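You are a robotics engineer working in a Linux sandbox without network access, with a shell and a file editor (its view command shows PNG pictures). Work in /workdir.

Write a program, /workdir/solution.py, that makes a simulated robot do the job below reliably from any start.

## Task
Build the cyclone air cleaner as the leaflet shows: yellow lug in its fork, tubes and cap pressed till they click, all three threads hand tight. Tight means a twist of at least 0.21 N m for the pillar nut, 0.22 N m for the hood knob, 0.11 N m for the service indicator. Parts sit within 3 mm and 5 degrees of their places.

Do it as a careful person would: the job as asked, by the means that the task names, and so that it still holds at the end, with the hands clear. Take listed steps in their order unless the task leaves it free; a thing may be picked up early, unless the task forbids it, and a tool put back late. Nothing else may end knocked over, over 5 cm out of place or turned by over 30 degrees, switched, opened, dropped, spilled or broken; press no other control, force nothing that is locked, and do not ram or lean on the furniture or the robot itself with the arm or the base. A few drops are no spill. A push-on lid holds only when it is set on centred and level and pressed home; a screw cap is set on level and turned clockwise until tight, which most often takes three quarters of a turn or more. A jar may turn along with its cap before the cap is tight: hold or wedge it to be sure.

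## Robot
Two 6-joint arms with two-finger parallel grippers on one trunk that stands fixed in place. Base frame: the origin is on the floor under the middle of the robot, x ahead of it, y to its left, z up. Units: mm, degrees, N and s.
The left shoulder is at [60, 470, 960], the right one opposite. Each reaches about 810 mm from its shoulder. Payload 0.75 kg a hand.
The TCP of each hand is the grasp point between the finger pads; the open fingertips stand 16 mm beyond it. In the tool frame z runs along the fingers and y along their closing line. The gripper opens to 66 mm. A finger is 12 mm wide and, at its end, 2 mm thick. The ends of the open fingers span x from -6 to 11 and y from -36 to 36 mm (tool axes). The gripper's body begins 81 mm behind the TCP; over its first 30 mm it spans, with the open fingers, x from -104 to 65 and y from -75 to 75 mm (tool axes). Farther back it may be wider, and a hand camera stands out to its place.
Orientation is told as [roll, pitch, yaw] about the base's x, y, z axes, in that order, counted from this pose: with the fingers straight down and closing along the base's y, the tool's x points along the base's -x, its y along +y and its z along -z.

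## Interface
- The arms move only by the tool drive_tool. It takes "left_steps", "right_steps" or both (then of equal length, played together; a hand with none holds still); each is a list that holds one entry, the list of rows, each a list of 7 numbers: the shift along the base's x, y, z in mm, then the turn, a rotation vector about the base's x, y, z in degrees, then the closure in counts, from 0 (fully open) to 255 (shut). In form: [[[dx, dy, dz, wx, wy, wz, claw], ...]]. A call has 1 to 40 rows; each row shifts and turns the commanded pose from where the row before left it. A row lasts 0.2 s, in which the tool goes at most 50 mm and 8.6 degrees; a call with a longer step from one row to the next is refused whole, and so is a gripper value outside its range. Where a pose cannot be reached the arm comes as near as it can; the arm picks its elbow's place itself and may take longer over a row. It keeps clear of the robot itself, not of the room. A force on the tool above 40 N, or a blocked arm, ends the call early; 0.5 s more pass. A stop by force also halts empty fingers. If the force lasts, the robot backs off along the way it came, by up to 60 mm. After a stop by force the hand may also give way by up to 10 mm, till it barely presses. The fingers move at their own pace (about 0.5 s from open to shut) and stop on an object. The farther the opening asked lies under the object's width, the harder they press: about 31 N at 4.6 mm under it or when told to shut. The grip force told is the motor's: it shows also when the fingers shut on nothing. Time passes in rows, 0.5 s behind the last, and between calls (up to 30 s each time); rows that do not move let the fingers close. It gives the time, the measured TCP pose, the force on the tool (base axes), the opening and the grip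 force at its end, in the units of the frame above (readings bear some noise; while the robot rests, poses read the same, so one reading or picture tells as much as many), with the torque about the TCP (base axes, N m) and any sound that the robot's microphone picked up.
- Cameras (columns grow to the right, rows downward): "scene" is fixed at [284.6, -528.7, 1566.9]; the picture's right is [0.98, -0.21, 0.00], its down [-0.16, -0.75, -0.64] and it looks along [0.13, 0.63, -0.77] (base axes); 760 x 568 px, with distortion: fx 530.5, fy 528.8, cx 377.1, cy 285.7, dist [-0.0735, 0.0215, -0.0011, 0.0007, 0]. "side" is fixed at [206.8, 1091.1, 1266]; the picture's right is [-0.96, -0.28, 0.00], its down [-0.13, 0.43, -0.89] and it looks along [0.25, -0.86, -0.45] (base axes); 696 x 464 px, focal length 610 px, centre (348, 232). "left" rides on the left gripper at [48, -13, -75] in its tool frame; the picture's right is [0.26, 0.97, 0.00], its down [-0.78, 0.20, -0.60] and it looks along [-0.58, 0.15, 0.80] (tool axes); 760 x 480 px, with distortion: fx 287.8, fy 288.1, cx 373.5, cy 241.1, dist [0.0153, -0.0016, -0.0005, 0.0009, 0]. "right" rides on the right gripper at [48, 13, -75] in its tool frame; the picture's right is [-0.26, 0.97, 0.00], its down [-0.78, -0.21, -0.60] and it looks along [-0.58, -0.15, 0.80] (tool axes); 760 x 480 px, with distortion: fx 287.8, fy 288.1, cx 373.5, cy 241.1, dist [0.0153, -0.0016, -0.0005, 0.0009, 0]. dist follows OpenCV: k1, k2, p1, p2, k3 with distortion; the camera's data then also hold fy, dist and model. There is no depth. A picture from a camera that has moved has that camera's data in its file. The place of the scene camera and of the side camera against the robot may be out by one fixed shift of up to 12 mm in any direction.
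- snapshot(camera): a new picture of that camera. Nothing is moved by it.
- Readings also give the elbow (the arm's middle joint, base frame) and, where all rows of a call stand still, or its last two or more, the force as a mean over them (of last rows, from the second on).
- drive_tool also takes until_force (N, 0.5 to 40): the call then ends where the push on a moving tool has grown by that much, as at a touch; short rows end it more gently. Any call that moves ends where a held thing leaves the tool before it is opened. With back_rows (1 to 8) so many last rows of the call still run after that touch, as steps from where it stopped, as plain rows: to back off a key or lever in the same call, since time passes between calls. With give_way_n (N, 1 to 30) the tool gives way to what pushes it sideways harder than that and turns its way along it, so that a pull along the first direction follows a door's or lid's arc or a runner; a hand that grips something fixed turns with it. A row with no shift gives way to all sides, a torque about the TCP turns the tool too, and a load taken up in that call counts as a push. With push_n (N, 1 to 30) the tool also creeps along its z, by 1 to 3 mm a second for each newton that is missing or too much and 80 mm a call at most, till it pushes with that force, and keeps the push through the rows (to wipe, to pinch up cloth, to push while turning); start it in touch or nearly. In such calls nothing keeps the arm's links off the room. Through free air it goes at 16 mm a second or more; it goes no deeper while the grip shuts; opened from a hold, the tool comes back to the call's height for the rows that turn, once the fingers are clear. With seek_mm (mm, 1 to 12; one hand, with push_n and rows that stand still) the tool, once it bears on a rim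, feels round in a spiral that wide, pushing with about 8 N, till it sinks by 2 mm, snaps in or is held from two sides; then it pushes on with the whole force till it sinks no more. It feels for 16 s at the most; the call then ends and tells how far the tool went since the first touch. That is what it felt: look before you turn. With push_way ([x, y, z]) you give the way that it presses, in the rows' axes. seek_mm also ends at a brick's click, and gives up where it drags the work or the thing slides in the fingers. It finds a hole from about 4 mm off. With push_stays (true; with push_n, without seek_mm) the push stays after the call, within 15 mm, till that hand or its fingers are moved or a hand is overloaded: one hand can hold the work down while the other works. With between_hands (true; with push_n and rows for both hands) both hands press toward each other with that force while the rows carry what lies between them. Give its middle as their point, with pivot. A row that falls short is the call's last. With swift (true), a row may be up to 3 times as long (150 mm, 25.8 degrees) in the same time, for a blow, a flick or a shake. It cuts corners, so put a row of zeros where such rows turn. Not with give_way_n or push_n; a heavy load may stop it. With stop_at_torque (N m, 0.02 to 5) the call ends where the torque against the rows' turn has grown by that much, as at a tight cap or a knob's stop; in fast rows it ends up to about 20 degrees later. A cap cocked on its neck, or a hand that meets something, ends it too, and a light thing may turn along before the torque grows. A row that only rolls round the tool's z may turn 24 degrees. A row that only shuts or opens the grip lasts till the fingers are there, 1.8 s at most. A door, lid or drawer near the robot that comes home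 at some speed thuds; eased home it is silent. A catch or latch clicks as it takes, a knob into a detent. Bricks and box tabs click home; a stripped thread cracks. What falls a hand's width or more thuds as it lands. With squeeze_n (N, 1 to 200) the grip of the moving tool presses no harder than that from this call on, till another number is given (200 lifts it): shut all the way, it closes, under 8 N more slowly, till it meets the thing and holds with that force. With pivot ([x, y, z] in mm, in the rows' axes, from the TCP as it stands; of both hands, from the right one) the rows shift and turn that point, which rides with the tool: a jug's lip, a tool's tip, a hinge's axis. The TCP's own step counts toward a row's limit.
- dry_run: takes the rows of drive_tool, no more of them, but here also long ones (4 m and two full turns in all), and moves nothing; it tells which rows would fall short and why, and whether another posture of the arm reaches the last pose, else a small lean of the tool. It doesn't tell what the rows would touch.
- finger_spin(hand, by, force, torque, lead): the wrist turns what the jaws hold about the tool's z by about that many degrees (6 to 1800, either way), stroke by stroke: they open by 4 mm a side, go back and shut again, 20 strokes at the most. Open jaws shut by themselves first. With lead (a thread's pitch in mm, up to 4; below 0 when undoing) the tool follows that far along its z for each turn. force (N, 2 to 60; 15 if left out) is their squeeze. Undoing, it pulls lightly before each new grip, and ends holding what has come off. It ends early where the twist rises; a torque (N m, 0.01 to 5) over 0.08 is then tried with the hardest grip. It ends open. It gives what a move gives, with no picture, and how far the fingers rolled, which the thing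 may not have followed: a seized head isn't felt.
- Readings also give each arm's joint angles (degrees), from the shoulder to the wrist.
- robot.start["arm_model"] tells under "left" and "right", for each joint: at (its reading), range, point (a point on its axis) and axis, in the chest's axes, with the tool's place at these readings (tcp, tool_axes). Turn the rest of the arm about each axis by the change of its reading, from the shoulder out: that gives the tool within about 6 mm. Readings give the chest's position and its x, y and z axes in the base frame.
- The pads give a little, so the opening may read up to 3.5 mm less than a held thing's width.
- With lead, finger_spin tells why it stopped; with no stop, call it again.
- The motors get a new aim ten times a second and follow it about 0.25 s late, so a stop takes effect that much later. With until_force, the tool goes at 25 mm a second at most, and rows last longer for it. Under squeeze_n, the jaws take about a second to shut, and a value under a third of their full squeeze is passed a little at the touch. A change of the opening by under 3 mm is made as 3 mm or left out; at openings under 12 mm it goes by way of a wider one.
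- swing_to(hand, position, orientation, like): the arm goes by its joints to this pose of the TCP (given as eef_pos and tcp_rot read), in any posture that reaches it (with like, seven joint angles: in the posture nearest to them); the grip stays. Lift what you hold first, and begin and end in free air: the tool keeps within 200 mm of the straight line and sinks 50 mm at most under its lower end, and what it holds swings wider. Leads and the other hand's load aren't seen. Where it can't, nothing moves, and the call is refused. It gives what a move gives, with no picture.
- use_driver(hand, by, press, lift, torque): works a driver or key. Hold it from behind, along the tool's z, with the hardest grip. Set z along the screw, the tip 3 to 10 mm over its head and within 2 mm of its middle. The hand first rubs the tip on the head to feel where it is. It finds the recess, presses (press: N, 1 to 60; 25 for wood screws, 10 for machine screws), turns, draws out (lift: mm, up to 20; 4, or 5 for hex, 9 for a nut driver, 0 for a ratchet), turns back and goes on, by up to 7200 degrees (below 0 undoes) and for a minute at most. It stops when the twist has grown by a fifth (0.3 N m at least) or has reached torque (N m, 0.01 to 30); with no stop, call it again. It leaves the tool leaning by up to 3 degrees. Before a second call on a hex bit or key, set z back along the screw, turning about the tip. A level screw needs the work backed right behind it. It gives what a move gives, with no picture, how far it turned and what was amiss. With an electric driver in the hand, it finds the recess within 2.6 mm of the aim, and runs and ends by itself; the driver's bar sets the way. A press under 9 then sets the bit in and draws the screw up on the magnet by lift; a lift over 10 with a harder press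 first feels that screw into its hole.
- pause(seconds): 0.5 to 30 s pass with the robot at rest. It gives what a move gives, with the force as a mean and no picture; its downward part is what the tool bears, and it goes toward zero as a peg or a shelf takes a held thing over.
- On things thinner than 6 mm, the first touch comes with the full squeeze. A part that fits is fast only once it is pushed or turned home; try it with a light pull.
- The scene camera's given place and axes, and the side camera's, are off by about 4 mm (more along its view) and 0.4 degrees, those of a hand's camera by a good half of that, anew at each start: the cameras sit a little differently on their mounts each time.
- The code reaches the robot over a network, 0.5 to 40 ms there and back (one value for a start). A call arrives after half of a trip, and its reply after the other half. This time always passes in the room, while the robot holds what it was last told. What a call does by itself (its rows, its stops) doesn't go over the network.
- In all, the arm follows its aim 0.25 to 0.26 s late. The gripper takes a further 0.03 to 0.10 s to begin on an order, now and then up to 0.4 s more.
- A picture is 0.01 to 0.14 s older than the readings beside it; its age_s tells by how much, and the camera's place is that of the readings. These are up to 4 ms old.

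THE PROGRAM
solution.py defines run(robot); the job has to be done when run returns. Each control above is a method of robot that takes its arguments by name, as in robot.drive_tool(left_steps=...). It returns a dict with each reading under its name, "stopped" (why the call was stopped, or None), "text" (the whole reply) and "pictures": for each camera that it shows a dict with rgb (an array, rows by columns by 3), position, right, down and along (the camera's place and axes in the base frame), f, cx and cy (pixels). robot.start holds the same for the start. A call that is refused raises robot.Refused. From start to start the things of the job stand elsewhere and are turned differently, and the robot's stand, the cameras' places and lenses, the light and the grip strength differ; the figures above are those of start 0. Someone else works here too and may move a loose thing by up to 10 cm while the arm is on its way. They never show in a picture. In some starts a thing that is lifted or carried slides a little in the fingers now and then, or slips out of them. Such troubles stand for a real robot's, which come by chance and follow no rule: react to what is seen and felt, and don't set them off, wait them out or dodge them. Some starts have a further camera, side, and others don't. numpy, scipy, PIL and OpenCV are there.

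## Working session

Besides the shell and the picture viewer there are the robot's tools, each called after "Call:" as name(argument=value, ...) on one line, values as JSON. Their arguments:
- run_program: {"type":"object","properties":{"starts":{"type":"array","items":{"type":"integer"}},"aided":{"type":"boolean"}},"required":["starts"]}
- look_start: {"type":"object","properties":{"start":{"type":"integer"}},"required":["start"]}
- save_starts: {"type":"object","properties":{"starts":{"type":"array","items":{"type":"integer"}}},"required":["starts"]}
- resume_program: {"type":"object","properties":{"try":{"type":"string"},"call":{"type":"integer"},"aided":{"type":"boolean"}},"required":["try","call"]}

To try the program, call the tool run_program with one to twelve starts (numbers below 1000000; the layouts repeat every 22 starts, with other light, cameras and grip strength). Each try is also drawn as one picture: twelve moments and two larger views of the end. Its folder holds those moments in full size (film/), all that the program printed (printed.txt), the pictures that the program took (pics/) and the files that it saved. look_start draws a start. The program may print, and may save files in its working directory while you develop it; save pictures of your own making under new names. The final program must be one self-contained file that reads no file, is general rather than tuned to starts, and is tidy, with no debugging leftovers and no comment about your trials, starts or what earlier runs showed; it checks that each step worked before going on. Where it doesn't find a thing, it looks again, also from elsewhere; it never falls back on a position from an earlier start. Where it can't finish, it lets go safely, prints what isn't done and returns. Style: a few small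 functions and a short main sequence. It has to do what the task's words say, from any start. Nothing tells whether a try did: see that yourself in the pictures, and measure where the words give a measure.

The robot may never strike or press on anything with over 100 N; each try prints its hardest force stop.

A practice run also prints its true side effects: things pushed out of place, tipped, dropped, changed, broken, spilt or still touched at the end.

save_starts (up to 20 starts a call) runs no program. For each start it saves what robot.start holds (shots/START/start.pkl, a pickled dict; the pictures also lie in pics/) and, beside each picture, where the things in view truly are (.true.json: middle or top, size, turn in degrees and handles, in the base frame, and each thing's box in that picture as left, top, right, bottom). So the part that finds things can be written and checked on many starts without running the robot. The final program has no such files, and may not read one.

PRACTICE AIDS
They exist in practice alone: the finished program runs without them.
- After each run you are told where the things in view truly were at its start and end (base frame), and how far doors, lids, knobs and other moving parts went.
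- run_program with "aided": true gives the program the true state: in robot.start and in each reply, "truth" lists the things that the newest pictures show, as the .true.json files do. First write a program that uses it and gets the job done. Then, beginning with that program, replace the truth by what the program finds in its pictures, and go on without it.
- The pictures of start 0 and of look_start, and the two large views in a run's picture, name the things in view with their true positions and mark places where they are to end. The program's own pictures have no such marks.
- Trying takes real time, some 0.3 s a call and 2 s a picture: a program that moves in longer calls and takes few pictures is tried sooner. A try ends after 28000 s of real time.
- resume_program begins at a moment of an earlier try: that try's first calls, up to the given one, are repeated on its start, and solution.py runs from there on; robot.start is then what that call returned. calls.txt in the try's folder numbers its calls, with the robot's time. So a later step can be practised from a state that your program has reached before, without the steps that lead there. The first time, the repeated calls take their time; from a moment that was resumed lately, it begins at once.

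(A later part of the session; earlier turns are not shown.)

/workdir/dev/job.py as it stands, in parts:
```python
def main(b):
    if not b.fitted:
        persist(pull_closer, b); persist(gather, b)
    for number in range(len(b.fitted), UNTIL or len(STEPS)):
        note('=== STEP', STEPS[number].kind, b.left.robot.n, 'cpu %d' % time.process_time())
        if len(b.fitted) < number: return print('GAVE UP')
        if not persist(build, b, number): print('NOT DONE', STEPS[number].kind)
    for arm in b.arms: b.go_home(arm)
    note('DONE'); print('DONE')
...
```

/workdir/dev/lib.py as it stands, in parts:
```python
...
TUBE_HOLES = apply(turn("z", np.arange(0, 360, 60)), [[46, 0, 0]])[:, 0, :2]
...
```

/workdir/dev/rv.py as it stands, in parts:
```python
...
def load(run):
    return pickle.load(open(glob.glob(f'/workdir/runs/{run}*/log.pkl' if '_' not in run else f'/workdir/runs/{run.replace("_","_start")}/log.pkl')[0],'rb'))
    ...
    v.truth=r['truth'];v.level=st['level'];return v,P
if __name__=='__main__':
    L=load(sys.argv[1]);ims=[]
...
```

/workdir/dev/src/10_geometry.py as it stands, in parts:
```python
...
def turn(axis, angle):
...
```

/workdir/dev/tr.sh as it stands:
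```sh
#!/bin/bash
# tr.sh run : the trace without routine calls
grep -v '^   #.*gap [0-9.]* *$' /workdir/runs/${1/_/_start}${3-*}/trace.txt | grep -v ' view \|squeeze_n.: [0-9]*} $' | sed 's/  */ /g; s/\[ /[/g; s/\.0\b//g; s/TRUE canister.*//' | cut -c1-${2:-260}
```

Call:
run_program(starts=[21,2,6,7,9,10,11,12,13,14,17,19], aided=true)

```text
start 21: the program ran to its end; ended at 3169 s after 1537 calls; force stops 0; side effects: none; picture: runs/045_start21/film.png
truly, at the start (base frame, mm): cleaner canister middle [537.0, 200.0, 794.0], turned -90.0 degrees; safety element middle [406.0, 331.0, 769.0], turned -144.0 degrees; main element middle [395.0, 472.0, 782.0], turned -31.0 degrees; sealing washer middle [397.0, -183.0, 760.0], turned -120.0 degrees; cyclone head middle [573.0, 490.0, 786.0], turned 105.0 degrees; rain hood middle [604.0, -69.0, 758.0], turned -91.0 degrees; pillar nut middle [514.0, -283.0, 751.0], turned -8.0 degrees; hood knob middle [453.0, -186.0, 769.0], turned 9.0 degrees; service indicator middle [318.0, -37.0, 754.0], turned 101.0 degrees; transit cap middle [582.0, -204.0, 747.0], turned -74.0 degrees; swirl tube middle [333.0, 102.0, 752.0], turned 85.0 degrees; swirl tube middle [447.0, -301.0, 752.0], turned 93.0 degrees; swirl tube middle [331.0, -272.0, 752.0], turned -155.0 degrees; swirl tube middle [684.0, 96.0, 752.0], turned 113.0 degrees; swirl tube middle [320.0, 188.0, 752.0], turned -137.0 degrees; swirl tube middle [419.0, 146.0, 753.0], turned 170.0 degrees
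truly, at the end (base frame, mm): cleaner canister middle [485.0, 244.0, 794.0], turned -87.0 degrees; safety element middle [489.0, 244.0, 777.0], turned -145.0 degrees; main element middle [489.0, 244.0, 790.0], turned -56.0 degrees; sealing washer middle [488.0, 244.0, 834.0], turned -139.0 degrees; cyclone head middle [573.0, 490.0, 786.0], turned 105.0 degrees; rain hood middle [608.0, -72.0, 758.0], turned -91.0 degrees; pillar nut middle [530.0, -54.0, 750.0], turned -19.0 degrees; hood knob middle [587.0, -242.0, 751.0], turned 0.0 degrees; service indicator middle [482.0, 357.0, 799.0], turned 115.0 degrees; transit cap middle [495.0, 134.0, 798.0], turned -60.0 degrees; swirl tube middle [333.0, 102.0, 752.0], turned 85.0 degrees; swirl tube middle [447.0, -301.0, 752.0], turned 93.0 degrees; swirl tube middle [331.0, -272.0, 752.0], turned -155.0 degrees; swirl tube middle [627.0, 136.0, 752.0], turned 110.0 degrees; swirl tube middle [320.0, 188.0, 752.0], turned -137.0 degrees; swirl tube middle [345.0, 583.0, 752.0], turned -30.0 degrees
Trouble: the nut can't be picked up.
Trouble: the nut can't be picked up.
Trouble: the nut can't be picked up.
Trouble: the nut can't be picked up.
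Trouble: the nut can't be picked up.
Trouble: the nut can't be picked up.
Trouble: the nut can't be picked up.
NOT DONE nut
GAVE UP

start 2: the program ran to its end; ended at 1493 s after 1278 calls; force stops 0; side effects: none; picture: runs/045_start2/film.png
truly, at the start (base frame, mm): cleaner canister middle [577.0, 213.0, 794.0], turned 169.0 degrees; safety element middle [336.0, 285.0, 769.0], turned 165.0 degrees; main element middle [412.0, 495.0, 782.0], turned -103.0 degrees; sealing washer middle [383.0, -150.0, 768.0], turned -90.0 degrees; cyclone head middle [614.0, 479.0, 786.0], turned -64.0 degrees; rain hood middle [615.0, -65.0, 758.0], turned -90.0 degrees; pillar nut middle [331.0, -132.0, 750.0], turned -142.0 degrees; hood knob middle [505.0, -313.0, 758.0], turned -3.0 degrees; service indicator middle [382.0, -38.0, 773.0], turned -66.0 degrees; transit cap middle [535.0, -337.0, 747.0], turned -175.0 degrees; swirl tube middle [479.0, 63.0, 752.0], turned 59.0 degrees; swirl tube middle [326.0, -21.0, 752.0], turned 44.0 degrees; swirl tube middle [617.0, -187.0, 752.0], turned -119.0 degrees; swirl tube middle [591.0, 76.0, 752.0], turned -2.0 degrees; swirl tube middle [312.0, -245.0, 752.0], turned 138.0 degrees; swirl tube middle [382.0, 144.0, 753.0], turned 107.0 degrees
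truly, at the end (base frame, mm): cleaner canister middle [450.0, 289.0, 794.0], turned 175.0 degrees; safety element middle [449.0, 286.0, 777.0], turned 133.0 degrees; main element middle [449.0, 286.0, 790.0], turned -129.0 degrees; sealing washer middle [450.0, 287.0, 834.0], turned 85.0 degrees; cyclone head middle [451.0, 291.0, 864.0], turned 175.0 degrees; rain hood middle [450.0, 286.0, 914.0], turned 25.0 degrees; pillar nut middle [450.0, 286.0, 890.0], turned 84.0 degrees; hood knob middle [450.0, 286.0, 943.0], turned 30.0 degrees; service indicator middle [563.0, 276.0, 799.0], turned -21.0 degrees; transit cap middle [341.0, 296.0, 798.0], turned -40.0 degrees; swirl tube middle [423.0, 247.0, 877.0], turned -93.0 degrees; swirl tube middle [470.0, 243.0, 877.0], turned -83.0 degrees; swirl tube middle [430.0, 328.0, 877.0], turned 117.0 degrees; swirl tube middle [497.0, 282.0, 877.0], turned 123.0 degrees; swirl tube middle [477.0, 324.0, 877.0], turned 71.0 degrees; swirl tube middle [403.0, 290.0, 877.0], turned -105.0 degrees
DONE

start 6: the program ran to its end; ended at 1651 s after 1374 calls; force stops 0; side effects: none; picture: runs/045_start6/film.png
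truly, at the start (base frame, mm): cleaner canister middle [522.0, 196.0, 794.0], turned -74.0 degrees; safety element middle [420.0, 405.0, 769.0], turned 65.0 degrees; main element middle [434.0, 546.0, 782.0], turned 19.0 degrees; sealing washer middle [333.0, -150.0, 768.0], turned -89.0 degrees; cyclone head middle [615.0, 507.0, 786.0], turned 80.0 degrees; rain hood middle [548.0, -61.0, 758.0], turned -90.0 degrees; pillar nut middle [442.0, 58.0, 752.0], turned -69.0 degrees; hood knob middle [573.0, -243.0, 751.0], turned -20.0 degrees; service indicator middle [481.0, -263.0, 754.0], turned 74.0 degrees; transit cap middle [345.0, -316.0, 747.0], turned 135.0 degrees; swirl tube middle [279.0, -17.0, 752.0], turned -176.0 degrees; swirl tube middle [271.0, 62.0, 752.0], turned -3.0 degrees; swirl tube middle [358.0, 201.0, 752.0], turned -55.0 degrees; swirl tube middle [352.0, 287.0, 752.0], turned -99.0 degrees; swirl tube middle [375.0, 85.0, 752.0], turned -72.0 degrees; swirl tube middle [618.0, -179.0, 753.0], turned 144.0 degrees
truly, at the end (base frame, mm): cleaner canister middle [477.0, 236.0, 794.0], turned -77.0 degrees; safety element middle [481.0, 237.0, 777.0], turned 56.0 degrees; main element middle [481.0, 237.0, 790.0], turned -26.0 degrees; sealing washer middle [481.0, 236.0, 834.0], turned -97.0 degrees; cyclone head middle [476.0, 235.0, 864.0], turned -77.0 degrees; rain hood middle [480.0, 236.0, 914.0], turned -7.0 degrees; pillar nut middle [480.0, 237.0, 890.0], turned 151.0 degrees; hood knob middle [480.0, 237.0, 943.0], turned 110.0 degrees; service indicator middle [455.0, 347.0, 799.0], turned 31.0 degrees; transit cap middle [505.0, 129.0, 798.0], turned -123.0 degrees; swirl tube middle [436.0, 251.0, 877.0], turned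 -97.0 degrees; swirl tube middle [526.0, 222.0, 877.0], turned 91.0 degrees; swirl tube middle [471.0, 282.0, 877.0], turned 116.0 degrees; swirl tube middle [491.0, 191.0, 877.0], turned -106.0 degrees; swirl tube middle [516.0, 268.0, 877.0], turned 93.0 degrees; swirl tube middle [446.0, 205.0, 877.0], turned -100.0 degrees
DONE

start 7: the program ran to its end; ended at 2103 s after 1640 calls; force stops 1, the hardest at 58 N; side effects: cy tube on the floor; cy tube is still touched; picture: runs/045_start7/film.png
truly, at the start (base frame, mm): cleaner canister middle [603.0, 150.0, 794.0], turned 113.0 degrees; safety element middle [419.0, 259.0, 769.0], turned -1.0 degrees; main element middle [443.0, 522.0, 782.0], turned 164.0 degrees; sealing washer middle [400.0, -218.0, 760.0], turned -76.0 degrees; cyclone head middle [641.0, 436.0, 786.0], turned 84.0 degrees; rain hood middle [585.0, -112.0, 758.0], turned -93.0 degrees; pillar nut middle [346.0, 36.0, 751.0], turned 74.0 degrees; hood knob middle [328.0, -198.0, 751.0], turned -22.0 degrees; service indicator middle [329.0, -63.0, 754.0], turned -174.0 degrees; transit cap middle [628.0, -266.0, 747.0], turned -94.0 degrees; swirl tube middle [306.0, -317.0, 752.0], turned -151.0 degrees; swirl tube middle [457.0, -319.0, 752.0], turned -20.0 degrees; swirl tube middle [387.0, 190.0, 752.0], turned 77.0 degrees; swirl tube middle [522.0, -257.0, 752.0], turned -40.0 degrees; swirl tube middle [397.0, -318.0, 753.0], turned -130.0 degrees; swirl tube middle [580.0, -336.0, 753.0], turned -160.0 degrees
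truly, at the end (base frame, mm): cleaner canister middle [477.0, 247.0, 794.0], turned 107.0 degrees; safety element middle [474.0, 246.0, 777.0], turned -11.0 degrees; main element middle [474.0, 245.0, 790.0], turned 123.0 degrees; sealing washer middle [473.0, 245.0, 834.0], turned -90.0 degrees; cyclone head middle [406.0, 648.0, 788.0], turned 40.0 degrees; rain hood middle [585.0, -112.0, 758.0], turned -93.0 degrees; pillar nut middle [474.0, 246.0, 890.0], turned 90.0 degrees; hood knob middle [328.0, -198.0, 751.0], turned -22.0 degrees; service indicator middle [507.0, 138.0, 799.0], turned -133.0 degrees; transit cap middle [442.0, 351.0, 798.0], turned -49.0 degrees; swirl tube middle [450.0, 627.0, 767.0], turned 101.0 degrees; swirl tube middle [457.0, -319.0, 752.0], turned -20.0 degrees; swirl tube middle [441.0, 674.0, 765.0], turned 64.0 degrees; swirl tube middle [-33.0, -331.0, 12.0], turned 64.0 degrees; swirl tube middle [486.0, 201.0, 867.0], turned -81.0 degrees; swirl tube middle [580.0, -336.0, 753.0], turned -160.0 degrees
Trouble: the tube does not go in.
Trouble: the tube has not clicked.
Trouble: the tube missed its seat.
Trouble: the tube missed its seat.
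Trouble: the tube missed its seat.
Trouble: the tube missed its seat.
Trouble: the tube missed its seat.
NOT DONE tube
GAVE UP

start 9: the program ran to its end; ended at 2192 s after 1936 calls; force stops 0; side effects: cy tube is still touched; picture: runs/045_start9/film.png
truly, at the start (base frame, mm): cleaner canister middle [538.0, 310.0, 794.0], turned -168.0 degrees; safety element middle [411.0, 137.0, 769.0], turned 80.0 degrees; main element middle [294.0, 361.0, 782.0], turned 107.0 degrees; sealing washer middle [333.0, -150.0, 768.0], turned -90.0 degrees; cyclone head middle [574.0, 553.0, 786.0], turned -7.0 degrees; rain hood middle [565.0, -65.0, 758.0], turned -90.0 degrees; pillar nut middle [449.0, -212.0, 750.0], turned 154.0 degrees; hood knob middle [487.0, -274.0, 751.0], turned 57.0 degrees; service indicator middle [365.0, -279.0, 754.0], turned -98.0 degrees; transit cap middle [562.0, -280.0, 747.0], turned 164.0 degrees; swirl tube middle [298.0, 196.0, 752.0], turned -48.0 degrees; swirl tube middle [600.0, 106.0, 752.0], turned 7.0 degrees; swirl tube middle [269.0, -81.0, 752.0], turned -3.0 degrees; swirl tube middle [268.0, -6.0, 752.0], turned 111.0 degrees; swirl tube middle [300.0, 60.0, 753.0], turned 92.0 degrees; swirl tube middle [434.0, 64.0, 753.0], turned -140.0 degrees
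truly, at the end (base frame, mm): cleaner canister middle [498.0, 347.0, 794.0], turned -168.0 degrees; safety element middle [499.0, 344.0, 777.0], turned 102.0 degrees; main element middle [499.0, 344.0, 790.0], turned 109.0 degrees; sealing washer middle [499.0, 344.0, 834.0], turned 6.0 degrees; cyclone head middle [499.0, 348.0, 864.0], turned -168.0 degrees; rain hood middle [565.0, -65.0, 758.0], turned -90.0 degrees; pillar nut middle [499.0, 344.0, 890.0], turned 19.0 degrees; hood knob middle [487.0, -274.0, 751.0], turned 57.0 degrees; service indicator middle [609.0, 367.0, 799.0], turned -149.0 degrees; transit cap middle [391.0, 321.0, 798.0], turned -93.0 degrees; swirl tube middle [454.0, 333.0, 877.0], turned -75.0 degrees; swirl tube middle [546.0, 353.0, 877.0], turned 93.0 degrees; swirl tube middle [472.0, 375.0, 897.0], turned 122.0 degrees; swirl tube middle [514.0, 388.0, 877.0], turned -174.0 degrees; swirl tube middle [531.0, 308.0, 877.0], turned -76.0 degrees; swirl tube middle [485.0, 299.0, 877.0], turned -130.0 degrees
Trouble: the indicator slipped out of the fingers.
Trouble: the safety element slipped out of the fingers.
Trouble: the main element slipped out of the fingers.
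Trouble: the tube slipped out of the fingers.
Trouble: the tube does not go in.
Trouble: the tube does not go in.
Trouble: the tube does not go in.
Trouble: the tube does not go in.
Trouble: the tube does not go in.
Trouble: the tube does not go in.
Trouble: the tube does not go in.
NOT DONE tube
GAVE UP

start 10: the program ran to its end; ended at 2243 s after 1960 calls; force stops 0; side effects: cy tube is still touched; picture: runs/045_start10/film.png
truly, at the start (base frame, mm): cleaner canister middle [586.0, 238.0, 794.0], turned -174.0 degrees; safety element middle [374.0, 327.0, 769.0], turned -119.0 degrees; main element middle [397.0, 464.0, 782.0], turned -18.0 degrees; sealing washer middle [396.0, -191.0, 760.0], turned -79.0 degrees; cyclone head middle [612.0, 484.0, 786.0], turned -163.0 degrees; rain hood middle [623.0, 23.0, 758.0], turned -66.0 degrees; pillar nut middle [399.0, 142.0, 751.0], turned 119.0 degrees; hood knob middle [411.0, -20.0, 769.0], turned 117.0 degrees; service indicator middle [330.0, -246.0, 754.0], turned 92.0 degrees; transit cap middle [642.0, -147.0, 747.0], turned -171.0 degrees; swirl tube middle [324.0, -40.0, 752.0], turned -143.0 degrees; swirl tube middle [311.0, 44.0, 752.0], turned -175.0 degrees; swirl tube middle [426.0, 74.0, 752.0], turned -16.0 degrees; swirl tube middle [503.0, -313.0, 752.0], turned -75.0 degrees; swirl tube middle [370.0, 195.0, 752.0], turned 162.0 degrees; swirl tube middle [379.0, -279.0, 753.0], turned -163.0 degrees
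truly, at the end (base frame, mm): cleaner canister middle [449.0, 227.0, 794.0], turned -177.0 degrees; safety element middle [450.0, 224.0, 777.0], turned -152.0 degrees; main element middle [449.0, 225.0, 790.0], turned -59.0 degrees; sealing washer middle [449.0, 225.0, 834.0], turned -71.0 degrees; cyclone head middle [450.0, 229.0, 864.0], turned -177.0 degrees; rain hood middle [596.0, 35.0, 758.0], turned -65.0 degrees; pillar nut middle [449.0, 224.0, 890.0], turned 21.0 degrees; hood knob middle [411.0, -20.0, 769.0], turned 117.0 degrees; service indicator middle [562.0, 230.0, 799.0], turned 80.0 degrees; transit cap middle [340.0, 220.0, 798.0], turned -48.0 degrees; swirl tube middle [497.0, 226.0, 877.0], turned 78.0 degrees; swirl tube middle [429.0, 182.0, 877.0], turned 120.0 degrees; swirl tube middle [476.0, 184.0, 877.0], turned 65.0 degrees; swirl tube middle [423.0, 259.0, 897.0], turned 71.0 degrees; swirl tube middle [403.0, 222.0, 877.0], turned -85.0 degrees; swirl tube middle [472.0, 266.0, 877.0], turned 50.0 degrees
Trouble: the safety element slipped out of the fingers.
Trouble: the tube does not go in.
Trouble: the tube does not go in.
Trouble: the tube does not go in.
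Trouble: the tube does not go in.
Trouble: the tube does not go in.
Trouble: the tube does not go in.
Trouble: the tube does not go in.
NOT DONE tube
GAVE UP

start 11: the program ran to its end; ended at 1932 s after 1623 calls; force stops 3, the hardest at 46 N; side effects: none; picture: runs/045_start11/film.png
truly, at the start (base frame, mm): cleaner canister middle [555.0, 143.0, 794.0], turned -121.0 degrees; safety element middle [364.0, 215.0, 769.0], turned 89.0 degrees; main element middle [348.0, 454.0, 782.0], turned 169.0 degrees; sealing washer middle [333.0, -200.0, 768.0], turned -90.0 degrees; cyclone head middle [549.0, 414.0, 786.0], turned 86.0 degrees; rain hood middle [565.0, -115.0, 758.0], turned -90.0 degrees; pillar nut middle [447.0, -185.0, 750.0], turned 38.0 degrees; hood knob middle [285.0, 70.0, 751.0], turned -101.0 degrees; service indicator middle [341.0, -341.0, 754.0], turned -152.0 degrees; transit cap middle [597.0, -265.0, 747.0], turned -104.0 degrees; swirl tube middle [514.0, -229.0, 752.0], turned 158.0 degrees; swirl tube middle [443.0, -345.0, 752.0], turned -19.0 degrees; swirl tube middle [284.0, 19.0, 752.0], turned 118.0 degrees; swirl tube middle [326.0, 134.0, 752.0], turned 102.0 degrees; swirl tube middle [395.0, -92.0, 773.0], turned -90.0 degrees; swirl tube middle [449.0, -68.0, 752.0], turned 171.0 degrees
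truly, at the end (base frame, mm): cleaner canister middle [480.0, 176.0, 794.0], turned -123.0 degrees; safety element middle [482.0, 174.0, 777.0], turned 88.0 degrees; main element middle [483.0, 175.0, 790.0], turned 76.0 degrees; sealing washer middle [482.0, 175.0, 834.0], turned 25.0 degrees; cyclone head middle [478.0, 176.0, 864.0], turned -122.0 degrees; rain hood middle [483.0, 174.0, 914.0], turned 6.0 degrees; pillar nut middle [482.0, 174.0, 890.0], turned -27.0 degrees; hood knob middle [482.0, 174.0, 943.0], turned -14.0 degrees; service indicator middle [543.0, 269.0, 799.0], turned 44.0 degrees; transit cap middle [423.0, 82.0, 798.0], turned -22.0 degrees; swirl tube middle [461.0, 215.0, 877.0], turned -137.0 degrees; swirl tube middle [436.0, 176.0, 877.0], turned -145.0 degrees; swirl tube middle [530.0, 172.0, 877.0], turned -4.0 degrees; swirl tube middle [504.0, 132.0, 877.0], turned -147.0 degrees; swirl tube middle [457.0, 134.0, 877.0], turned 157.0 degrees; swirl tube middle [508.0, 213.0, 877.0], turned 80.0 degrees
Trouble: the nut slipped out of the fingers.
DONE

start 12: the program ran to its end; ended at 1662 s after 1354 calls; force stops 0; side effects: none; picture: runs/045_start12/film.png
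truly, at the start (base frame, mm): cleaner canister middle [567.0, 196.0, 794.0], turned 101.0 degrees; safety element middle [367.0, 412.0, 769.0], turned -49.0 degrees; main element middle [430.0, 537.0, 782.0], turned -25.0 degrees; sealing washer middle [383.0, -150.0, 768.0], turned -90.0 degrees; cyclone head middle [602.0, 481.0, 786.0], turned 14.0 degrees; rain hood middle [593.0, -75.0, 758.0], turned -90.0 degrees; pillar nut middle [447.0, -150.0, 803.0], turned -90.0 degrees; hood knob middle [513.0, -270.0, 751.0], turned 137.0 degrees; service indicator middle [446.0, -294.0, 754.0], turned 165.0 degrees; transit cap middle [527.0, -213.0, 747.0], turned -161.0 degrees; swirl tube middle [375.0, 117.0, 752.0], turned 43.0 degrees; swirl tube middle [325.0, -93.0, 753.0], turned -38.0 degrees; swirl tube middle [386.0, -284.0, 752.0], turned 87.0 degrees; swirl tube middle [419.0, 208.0, 752.0], turned 32.0 degrees; swirl tube middle [603.0, -215.0, 752.0], turned 141.0 degrees; swirl tube middle [388.0, 71.0, 752.0], turned 70.0 degrees
truly, at the end (base frame, mm): cleaner canister middle [492.0, 263.0, 794.0], turned 100.0 degrees; safety element middle [489.0, 262.0, 777.0], turned -69.0 degrees; main element middle [490.0, 262.0, 790.0], turned -64.0 degrees; sealing washer middle [490.0, 262.0, 834.0], turned 67.0 degrees; cyclone head middle [494.0, 264.0, 864.0], turned 99.0 degrees; rain hood middle [489.0, 262.0, 914.0], turned -113.0 degrees; pillar nut middle [489.0, 262.0, 890.0], turned -130.0 degrees; hood knob middle [489.0, 262.0, 943.0], turned -154.0 degrees; service indicator middle [509.0, 151.0, 799.0], turned -129.0 degrees; transit cap middle [471.0, 371.0, 798.0], turned 22.0 degrees; swirl tube middle [445.0, 280.0, 877.0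], turned -99.0 degrees; swirl tube middle [496.0, 217.0, 877.0], turned 91.0 degrees; swirl tube middle [532.0, 246.0, 877.0], turned 81.0 degrees; swirl tube middle [482.0, 309.0, 877.0], turned 72.0 degrees; swirl tube middle [525.0, 292.0, 877.0], turned 83.0 degrees; swirl tube middle [452.0, 234.0, 877.0], turned 179.0 degrees
Trouble: the tube is not in its place.
DONE

start 13: the program ran to its end; ended at 1680 s after 1408 calls; force stops 0; side effects: none; picture: runs/045_start13/film.png
truly, at the start (base frame, mm): cleaner canister middle [600.0, 209.0, 794.0], turned 129.0 degrees; safety element middle [365.0, 405.0, 769.0], turned -82.0 degrees; main element middle [405.0, 604.0, 782.0], turned -167.0 degrees; sealing washer middle [383.0, -150.0, 768.0], turned -90.0 degrees; cyclone head middle [640.0, 574.0, 786.0], turned -27.0 degrees; rain hood middle [597.0, -67.0, 758.0], turned -90.0 degrees; pillar nut middle [412.0, -303.0, 751.0], turned -171.0 degrees; hood knob middle [318.0, -30.0, 751.0], turned 39.0 degrees; service indicator middle [352.0, -276.0, 754.0], turned 12.0 degrees; transit cap middle [522.0, -240.0, 747.0], turned -65.0 degrees; swirl tube middle [316.0, 54.0, 752.0], turned -89.0 degrees; swirl tube middle [597.0, -272.0, 752.0], turned 110.0 degrees; swirl tube middle [401.0, 127.0, 752.0], turned 134.0 degrees; swirl tube middle [409.0, 294.0, 752.0], turned 116.0 degrees; swirl tube middle [623.0, -193.0, 753.0], turned -72.0 degrees; swirl tube middle [391.0, 53.0, 752.0], turned -86.0 degrees
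truly, at the end (base frame, mm): cleaner canister middle [526.0, 392.0, 794.0], turned 133.0 degrees; safety element middle [525.0, 389.0, 777.0], turned -76.0 degrees; main element middle [525.0, 390.0, 790.0], turned 165.0 degrees; sealing washer middle [524.0, 389.0, 834.0], turned 86.0 degrees; cyclone head middle [528.0, 393.0, 864.0], turned 133.0 degrees; rain hood middle [525.0, 389.0, 914.0], turned 12.0 degrees; pillar nut middle [524.0, 390.0, 890.0], turned 123.0 degrees; hood knob middle [524.0, 390.0, 943.0], turned 133.0 degrees; service indicator middle [601.0, 307.0, 799.0], turned -153.0 degrees; transit cap middle [450.0, 471.0, 798.0], turned 58.0 degrees; swirl tube middle [479.0, 378.0, 877.0], turned -70.0 degrees; swirl tube middle [538.0, 434.0, 877.0], turned 96.0 degrees; swirl tube middle [492.0, 423.0, 877.0], turned 95.0 degrees; swirl tube middle [511.0, 344.0, 877.0], turned -75.0 degrees; swirl tube middle [570.0, 400.0, 877.0], turned 106.0 degrees; swirl tube middle [557.0, 355.0, 877.0], turned 6.0 degrees
Trouble: the tube does not go in.
DONE

start 14: the program ran to its end; ended at 1765 s after 1442 calls; force stops 0; side effects: none; picture: runs/045_start14/film.png
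truly, at the start (base frame, mm): cleaner canister middle [435.0, 191.0, 794.0], turned -87.0 degrees; safety element middle [634.0, 119.0, 769.0], turned 54.0 degrees; main element middle [367.0, 515.0, 782.0], turned 18.0 degrees; sealing washer middle [388.0, -189.0, 760.0], turned -110.0 degrees; cyclone head middle [653.0, 384.0, 786.0], turned 102.0 degrees; rain hood middle [562.0, -204.0, 758.0], turned -88.0 degrees; pillar nut middle [598.0, -76.0, 751.0], turned -168.0 degrees; hood knob middle [485.0, -379.0, 751.0], turned -132.0 degrees; service indicator middle [283.0, -253.0, 759.0], turned 179.0 degrees; transit cap middle [380.0, -425.0, 747.0], turned 17.0 degrees; swirl tube middle [558.0, -344.0, 752.0], turned 113.0 degrees; swirl tube middle [459.0, -152.0, 752.0], turned -3.0 degrees; swirl tube middle [258.0, -102.0, 752.0], turned -145.0 degrees; swirl tube middle [273.0, -22.0, 752.0], turned 125.0 degrees; swirl tube middle [266.0, 62.0, 753.0], turned -7.0 degrees; swirl tube middle [279.0, -303.0, 753.0], turned 144.0 degrees
truly, at the end (base frame, mm): cleaner canister middle [433.0, 195.0, 794.0], turned -87.0 degrees; safety element middle [436.0, 195.0, 777.0], turned 135.0 degrees; main element middle [437.0, 195.0, 790.0], turned -29.0 degrees; sealing washer middle [435.0, 195.0, 834.0], turned 156.0 degrees; cyclone head middle [431.0, 194.0, 864.0], turned -88.0 degrees; rain hood middle [436.0, 194.0, 914.0], turned -35.0 degrees; pillar nut middle [436.0, 195.0, 890.0], turned 56.0 degrees; hood knob middle [436.0, 195.0, 943.0], turned 58.0 degrees; service indicator middle [430.0, 308.0, 799.0], turned 5.0 degrees; transit cap middle [441.0, 85.0, 798.0], turned -20.0 degrees; swirl tube middle [397.0, 170.0, 877.0],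 turned -105.0 degrees; swirl tube middle [435.0, 242.0, 877.0], turned 5.0 degrees; swirl tube middle [476.0, 219.0, 877.0], turned 167.0 degrees; swirl tube middle [478.0, 172.0, 877.0], turned 75.0 degrees; swirl tube middle [438.0, 148.0, 877.0], turned -161.0 degrees; swirl tube middle [395.0, 217.0, 877.0], turned -159.0 degrees
Trouble: the tube does not go in.
DONE

start 17: the program ran to its end; ended at 1585 s after 1321 calls; force stops 0; side effects: none; picture: runs/045_start17/film.png
truly, at the start (base frame, mm): cleaner canister middle [532.0, 265.0, 794.0], turned -89.0 degrees; safety element middle [363.0, 316.0, 769.0], turned 3.0 degrees; main element middle [336.0, 607.0, 782.0], turned -118.0 degrees; sealing washer middle [333.0, -150.0, 768.0], turned -90.0 degrees; cyclone head middle [605.0, 543.0, 786.0], turned -169.0 degrees; rain hood middle [560.0, -47.0, 758.0], turned -90.0 degrees; pillar nut middle [281.0, -101.0, 751.0], turned 156.0 degrees; hood knob middle [385.0, -317.0, 766.0], turned 95.0 degrees; service indicator middle [479.0, -305.0, 754.0], turned -124.0 degrees; transit cap middle [367.0, -320.0, 747.0], turned 138.0 degrees; swirl tube middle [355.0, 224.0, 752.0], turned -109.0 degrees; swirl tube middle [532.0, -211.0, 752.0], turned -120.0 degrees; swirl tube middle [452.0, -204.0, 752.0], turned 8.0 degrees; swirl tube middle [301.0, 58.0, 752.0], turned 79.0 degrees; swirl tube middle [655.0, 119.0, 752.0], turned -119.0 degrees; swirl tube middle [286.0, -265.0, 752.0], turned 149.0 degrees
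truly, at the end (base frame, mm): cleaner canister middle [472.0, 326.0, 794.0], turned -93.0 degrees; safety element middle [475.0, 325.0, 777.0], turned -8.0 degrees; main element middle [476.0, 326.0, 790.0], turned -180.0 degrees; sealing washer middle [476.0, 326.0, 834.0], turned 10.0 degrees; cyclone head middle [471.0, 326.0, 864.0], turned -93.0 degrees; rain hood middle [475.0, 326.0, 914.0], turned 18.0 degrees; pillar nut middle [475.0, 325.0, 890.0], turned 13.0 degrees; hood knob middle [475.0, 325.0, 943.0], turned 126.0 degrees; service indicator middle [480.0, 438.0, 799.0], turned 66.0 degrees; transit cap middle [470.0, 215.0, 798.0], turned 55.0 degrees; swirl tube middle [473.0, 279.0, 877.0], turned -95.0 degrees; swirl tube middle [434.0, 304.0, 877.0], turned -110.0 degrees; swirl tube middle [436.0, 351.0, 877.0], turned -108.0 degrees; swirl tube middle [515.0, 300.0, 877.0], turned 69.0 degrees; swirl tube middle [518.0, 347.0, 877.0], turned 93.0 degrees; swirl tube middle [478.0, 373.0, 877.0], turned 100.0 degrees
Trouble: the nut slipped out of the fingers.
DONE

start 19: the program ran to its end; ended at 1587 s after 1333 calls; force stops 0; side effects: none; picture: runs/045_start19/film.png
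truly, at the start (base frame, mm): cleaner canister middle [541.0, 172.0, 794.0], turned 1.0 degrees; safety element middle [383.0, 315.0, 769.0], turned 134.0 degrees; main element middle [510.0, 559.0, 782.0], turned -169.0 degrees; sealing washer middle [383.0, -250.0, 768.0], turned -98.0 degrees; cyclone head middle [550.0, 395.0, 786.0], turned -81.0 degrees; rain hood middle [615.0, -165.0, 758.0], turned -90.0 degrees; pillar nut middle [476.0, -361.0, 760.0], turned -71.0 degrees; hood knob middle [517.0, -32.0, 751.0], turned 77.0 degrees; service indicator middle [422.0, -398.0, 754.0], turned -54.0 degrees; transit cap middle [565.0, -295.0, 747.0], turned 11.0 degrees; swirl tube middle [411.0, 14.0, 752.0], turned -67.0 degrees; swirl tube middle [328.0, 178.0, 752.0], turned 41.0 degrees; swirl tube middle [561.0, -387.0, 752.0], turned -145.0 degrees; swirl tube middle [615.0, -369.0, 752.0], turned 94.0 degrees; swirl tube middle [614.0, -38.0, 753.0], turned 154.0 degrees; swirl tube middle [502.0, -88.0, 752.0], turned -5.0 degrees
truly, at the end (base frame, mm): cleaner canister middle [451.0, 200.0, 794.0], turned -1.0 degrees; safety element middle [451.0, 203.0, 777.0], turned 131.0 degrees; main element middle [451.0, 203.0, 790.0], turned 149.0 degrees; sealing washer middle [450.0, 203.0, 834.0], turned -9.0 degrees; cyclone head middle [451.0, 198.0, 864.0], turned -2.0 degrees; rain hood middle [451.0, 202.0, 914.0], turned 136.0 degrees; pillar nut middle [451.0, 203.0, 890.0], turned -78.0 degrees; hood knob middle [451.0, 203.0, 943.0], turned -112.0 degrees; service indicator middle [338.0, 205.0, 799.0], turned -117.0 degrees; transit cap middle [561.0, 201.0, 798.0], turned 60.0 degrees; swirl tube middle [476.0, 243.0, 877.0], turned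 103.0 degrees; swirl tube middle [498.0, 202.0, 877.0], turned 81.0 degrees; swirl tube middle [427.0, 163.0, 877.0], turned -92.0 degrees; swirl tube middle [473.0, 162.0, 877.0], turned -143.0 degrees; swirl tube middle [404.0, 204.0, 877.0], turned -136.0 degrees; swirl tube middle [429.0, 245.0, 877.0], turned 165.0 degrees
DONE
```

```bash
cd /workdir/dev; ./tr.sh 045_13 150 | awk '/STEP tube/{n++} n>=1' | grep -B36 -m1 TROUBLE | head -16 | sed 's/TRUE tube//; s/tilt/t/g' | cut -c1-150; for s in 2 6 7 9 10 11 12 13 14 17 19; do echo -n "$s: "; ./tr.sh 045_$s 150 | awk '/STEP tube/{n++} /STEP hood/{n=0} n>=1' | awk '/^FETCH/{l=$NF} /lowered/{ if (l!="") printf " L%s:", l; l=""; printf "%d,", $4} /STEP/{printf " |"}' | cut -c1-200; echo; done
```

```text
 gap 44.2 grasp off [0.9 -0.3 -0.7 0.2 0.1 0. ]
in hand q 0.58 0.58 [0.3 0.4 0.3 0. 0. -0. ] [0.2 0.5 0.5 -0.1 0. -0.1] tube [511.8 612.9 797.7] t 89.9 yaw -170.7 q 0.58  [513, 614, 796]
 down [0.1 -0.2 0. -0.1 0.2 -0.1] [-0.6 -0.6 4.8]
FETCH tube [508.2 611.8 755. ] t 90 yaw -170 q 0.53 cost 4.7 lean 38
 hover q 0.36 [-1.2 -3.1 -1.2]  [507, 613, 752] yaw 11 t 90
 gap 24 grasp off [1.2 0.2 -0.4 0. 0.3 -0.1]
in hand q 0.32 0.38 [1.8 0.2 -0.2 0. -0.4 0. ] [3.7 0.4 0.2 0. 2.1 0. ] tube [559.3 355.1 919.5] t 2.2 yaw 62.2 q 0.38  [561, 355, 919] ya
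 follow head q 0.55 [1.7 0.2 1.1]
 lowered [0.5 0.3 10. 0.5 -0.2 -0.4] wanted 6 [-3.1 1.1 9.8] 24
in hand q 0.38 0.36 [0. 0.1 0. -0. 0. -0. ] [0.9 0.2 1.3 -0.1 1.7 -0.1] tube [559.8 353.3 895.9] t 0.6 yaw 62.8 q 0.38  [561, 354, 895] ya
 lowered [3.5 1. 9.3 0.5 -0.7 -0.8] wanted 0 [-3.1 1. 13.1] 24
in hand q 0.39 0.39 [0. 0. 0. -0. 0.1 -0. ] [0.1 0.1 0.3 -0.1 0.2 -0.1] tube [562.7 354.4 894.6] t 0.9 yaw 65 q 0.39  [564, 355, 894] yaw 
 lowered [2.3 1.9 7.7 0.6 -0.4 -0.7] wanted -1 [-4.6 1.2 10.9] 24
in hand q 0.38 0.37 [-0. 0. 0. -0. -0. -0.] [0.7 0.1 1.2 -0.1 1.4 -0.1] tube [563.1 355.3 895.7] t 0.8 yaw 60.2 q 0.38  [564, 356, 895] ya
 lowered [1.9 0.3 11.1 0.4 -0.4 -0.8] wanted 6 [-0.5 -0.3 8.1] 24
in hand q 0.38 0.38 [0.1 0. 0.1 -0. 0.1 -0. ] [0.3 0.1 0.8 -0.1 0.7 -0.1] tube [559. 354.9 897.4] t 1 yaw 67.8 q 0.38  [561, 355, 897] yaw
2:  |0, |0, |0, |-1, |0,0,0,0,0, |0,

6:  | L45:0, | L75:0, | L90:1, | L45:0, | L52:12,12,13,10,12,11,12,11,1, | L60:12,10,12,2,

7:  | L52:11,10,12,2, | L60:9,0, | L60:0, | L60:4,5,5,5,4,4,4,5,5,5,5,6,4,6, L38:1, L52:-27, L52:-5, L52:-21, L52:-18, L52:-8, |

9:  | L60:1, | L90:0, | L52:1, | L60:1, | L60:1, | L52:11,12,11,11,11,11,11,11,11,11,11,11,11,11, L52:11,11,11,10,10,10,10,10,10,10,10,9,10,9, L60:12,10,10,10,10,10,10,7,7,4,10,9,10,10, L75:10,10,13,10,1

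10:  | L52:1, | L75:0, | L45:0, | L38:10,0, | L60:0, | L60:8,7,7,7,8,7,7,8,6,5,6,6,6,5, L75:10,10,10,10,10,10,11,8,9,8,9,9,9,8, L75:8,8,8,9,9,9,9,8,8,9,10,11,11,10, L75:13,9,9,9,9,9,10,10,10,8,9,9,9,9, L7

11:  | L0:0, | L38:2, | L60:0, | L45:0, | L52:9,0, | L45:7,9,9,0,

12:  | L45:1, | L75:1, | L75:11,10,11,1, | L52:7,7,4,-4, L38:1, | L45:1, | L45:11,1,

13:  | L60:0, | L60:9,9,10,1, | L52:0, | L38:10,9,7,11,7,10,8,10,10,10,9,10,10,10, L0:0, | L52:1, | L52:0,

14:  | L90:5,5,6,5,8,6,11,7,11,10,11,11,11,9, L75:1, | L45:0, | L52:10,0, | L75:1, | L52:10,0, | L75:1,

17:  | L75:-1, | L45:0, | L75:10,10,11,11,0, | L52:1, | L52:9,1, | L45:11,0,

19:  | L52:2, | L90:9,0, | L45:0, | L52:0, | L45:1, | L38:2,
```

```bash
cd /workdir/dev; export OMP_NUM_THREADS=1 OPENBLAS_NUM_THREADS=1; cat > t_tube.py <<'E'
from rv import *
import re
def rel(T,c):
    h=next(t for t in T if t['name']=='cyclone head');nut=[t for t in T if t['name']=='pillar nut']
    R=lib.turn('z',h['yaw'])[:2,:2];o=np.array(h['centre'][:2])+R@[0,5]
    H=o+lib.TUBE_HOLES@R.T;d=np.array(c[:2])-H;return d[norm(d,axis=1).argmin()]
if __name__=='__main__':
  run=sys.argv[1];L=load(run);tr=open('/workdir/runs/%s/trace.txt'%run.replace('_','_start')).read().split('\n')
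  k=0;low=None;cnt=0
  for l in tr:
    if l.startswith('=== STEP'): k+='tube' in l
    if k!=int(sys.argv[2]): continue
    if 'lowered' in l: low=re.sub(r'\s+',' ',l)
    if low and ' view ' in l and cnt<int(sys.argv[3]):
        n=int(l.split()[-1]);T=L['views'][n]['truth'];t=max((t for t in T if t['name']=='swirl tube'),key=lambda t:t['centre'][2])
        print(n,low.replace('lowered',''),'| true off',rel(T,t['centre']),'z',t['centre'][2]-877,'tilt',t['tilt']);low=None;cnt+=1
E
python t_tube.py 045_9 6 9; echo; python t_tube.py 045_10 6 6; echo; python t_tube.py 045_7 4 5; echo;  python t_tube.py 045_14 1 5; echo; python t_tube.py 045_13 4 8
```

```text
129   [ 1.2 -0.9 11.9 -0.6 -0.5 0.3] wanted 6 [-5.2 1.6 12.6] 24.1 | true off [ 3.22 -5.81] z 18.0 tilt 175
130   [-0.4 -0.4 12.1 -0.2 0.2 0.3] wanted 10 [-4.9 1.9 6.7] 24.1 | true off [ 3.22 -3.81] z 19.0 tilt 176
131   [ 1.2 -0.7 11.9 -0.6 -0.3 0.3] wanted 6 [-3.9 1.2 10.5] 24.1 | true off [ 6.22 -4.81] z 19.0 tilt 176
132   [ 1.7 -0.3 11.7 -0.5 -0.5 0.4] wanted 6 [-3.1 3.2 11.2] 24.1 | true off [ 4.22 -3.81] z 18.0 tilt 177
133   [ 2. -1.1 11.8 -0.7 -0.4 0.3] wanted 6 [-2.8 1.5 10.9] 24.1 | true off [ 4.22 -3.81] z 17.0 tilt 177
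134   [ 1.4 -1.8 11.7 -0.6 -0.3 -0. ] wanted 6 [-2.9 1.5 9.1] 24.1 | true off [ 4.22 -6.81] z 19.0 tilt 178
135   [ 1.3 -0.3 11.9 -0.5 -0.1 0.4] wanted 10 [-0.8 1.1 7.8] 24.1 | true off [ 7.22 -1.81] z 18.0 tilt 178
136   [ 1. -0.7 11.6 -0.8 0.2 1. ] wanted 6 [-1.9 2.1 10.5] 24.1 | true off [ 2.22 -6.81] z 19.0 tilt 178
137   [ 1.4 -0.9 11.9 -0.4 -0.2 0.2] wanted 10 [0. 2.1 6.6] 24.1 | true off [ 3.22 -2.81] z 20.0 tilt 178

128   [ 1.5 -0.5 8. -0.3 -0.3 0.1] wanted 6 [-2.1 1.1 6.9] 24.1 | true off [ 0.79 -0.59] z 19.0 tilt 175
129   [ 1.7 -1.1 7.3 -0.6 -0.6 0. ] wanted 2 [-2.2 1.8 8.7] 24.1 | true off [-0.8  -1.01] z 19.0 tilt 175
130   [ 0.5 -1.6 7.3 -0.7 -0.2 -0. ] wanted 1 [-5.2 2.6 10.8] 24.1 | true off [-0.21 -1.59] z 20.0 tilt 175
131   [ 2.3 -2.3 7. -0.9 -0.6 0.2] wanted 1 [-2.1 1.1 8.9] 24.1 | true off [-1.21 -1.59] z 19.0 tilt 178
132   [-0.1 -0.8 8.1 -0.5 0.5 0.2] wanted 5 [-2.4 2. 7.6] 24.1 | true off [-2.21  0.41] z 20.0 tilt 175
133   [-0.2 -1. 7.5 -1. 0.6 0.3] wanted 2 [-6.7 3.9 13. ] 24.1 | true off [-1.21 -1.59] z 20.0 tilt 175

118   [ 0.9 -0.1 4.8 0.2 -0.8 0.1] wanted -2 [-2.6 2.1 9.9] 23.9 | true off [-0.46 -2.71] z 20.0 tilt 172
119   [ 0.2 0.7 5.1 0.7 -0.2 -0.2] wanted -1 [ 0.9 -3. 12.8] 23.9 | true off [-1.46 -2.71] z 22.0 tilt 171
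120   [ 0.8 -0.3 5.5 0.1 -0.7 0.1] wanted 3 [ 3.3 -3. 6.8] 23.9 | true off [ 0.54 -2.71] z 21.0 tilt 172
121   [ 1.1 -0.6 5.9 0.2 -0.9 -0.3] wanted -1 [-0.4 1.2 7.6] 23.9 | true off [-1.46 -2.71] z 23.0 tilt 172
122   [ 0.7 0. 4.7 1. -0.5 -0.9] wanted -4 [-2.3 1.2 13.1] 23.9 | true off [ 0.54 -1.71] z 20.0 tilt 171

82   [ 0.2 -1.4 5.2 1.4 -0.2 -0.4] wanted -2 [-1.7 -1.1 11.1] 24.1 | true off [-0.6 -1.2] z 13.0 tilt 2
83   [ 0.3 -0.7 5.2 0.7 -0.2 0. ] wanted -1 [-1.5 2.5 8.8] 24.1 | true off [-0.4  -1.32] z 12.0 tilt 1
84   [ 0.2 -1.9 6. 1.7 0.2 0. ] wanted -1 [-6. 6.1 11.1] 24.1 | true off [ 0.6  -2.32] z 12.0 tilt 2
85   [ 1.3 -0.6 5.5 0.6 -0.4 -0.3] wanted 0 [-0.4 1.2 8.5] 24.0 | true off [-0.4  -0.32] z 12.0 tilt 0
86   [-0.1 -1.5 8.8 0.7 -0.2 -0.2] wanted 3 [-3.2 1.8 7.1] 24.1 | true off [-0.4  -0.32] z 16.0 tilt 0

106   [ 0.5 0.3 10. 0.5 -0.2 -0.4] wanted 6 [-3.1 1.1 9.8] 24.0 | true off [-0.36 -2.44] z 18.0 tilt 4
107   [ 3.5 1. 9.3 0.5 -0.7 -0.8] wanted 0 [-3.1 1. 13.1] 24.0 | true off [ 2.64 -1.44] z 17.0 tilt 4
108   [ 2.3 1.9 7.7 0.6 -0.4 -0.7] wanted -1 [-4.6 1.2 10.9] 24.0 | true off [ 2.64 -0.44] z 18.0 tilt 4
109   [ 1.9 0.3 11.1 0.4 -0.4 -0.8] wanted 6 [-0.5 -0.3 8.1] 24.0 | true off [-0.36 -1.44] z 20.0 tilt 4
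110   [ 2.7 0. 7.5 0.5 -0.6 -0.7] wanted 1 [-0.4 0.2 9.3] 24.0 | true off [2.28 0.05] z 15.0 tilt 4
111   [ 1.3 -0.4 10.4 0.6 -0.5 -0.5] wanted 5 [-2.7 -0.9 11.2] 24.0 | true off [-0.36 -3.44] z 18.0 tilt 4
112   [ 1.6 0.9 8.1 0.4 -0.3 -0.5] wanted 4 [-1.1 0.7 7.1] 24.0 | true off [2.64 0.56] z 17.0 tilt 4
113   [ 1.9 -0.6 10.8 0.3 -0.4 -0.8] wanted 6 [ 0.3 -1.7 7. ] 24.0 | true off [-1.36 -4.44] z 20.0 tilt 4
```

```bash
cd /workdir/dev; export OMP_NUM_THREADS=1 OPENBLAS_NUM_THREADS=1; python rv.py 045_13 104:tube:45 105:tube:50 106:tube:50 104:tube-:45 105:tube-:50 106:tube-:50
```

```text
(no output)
```

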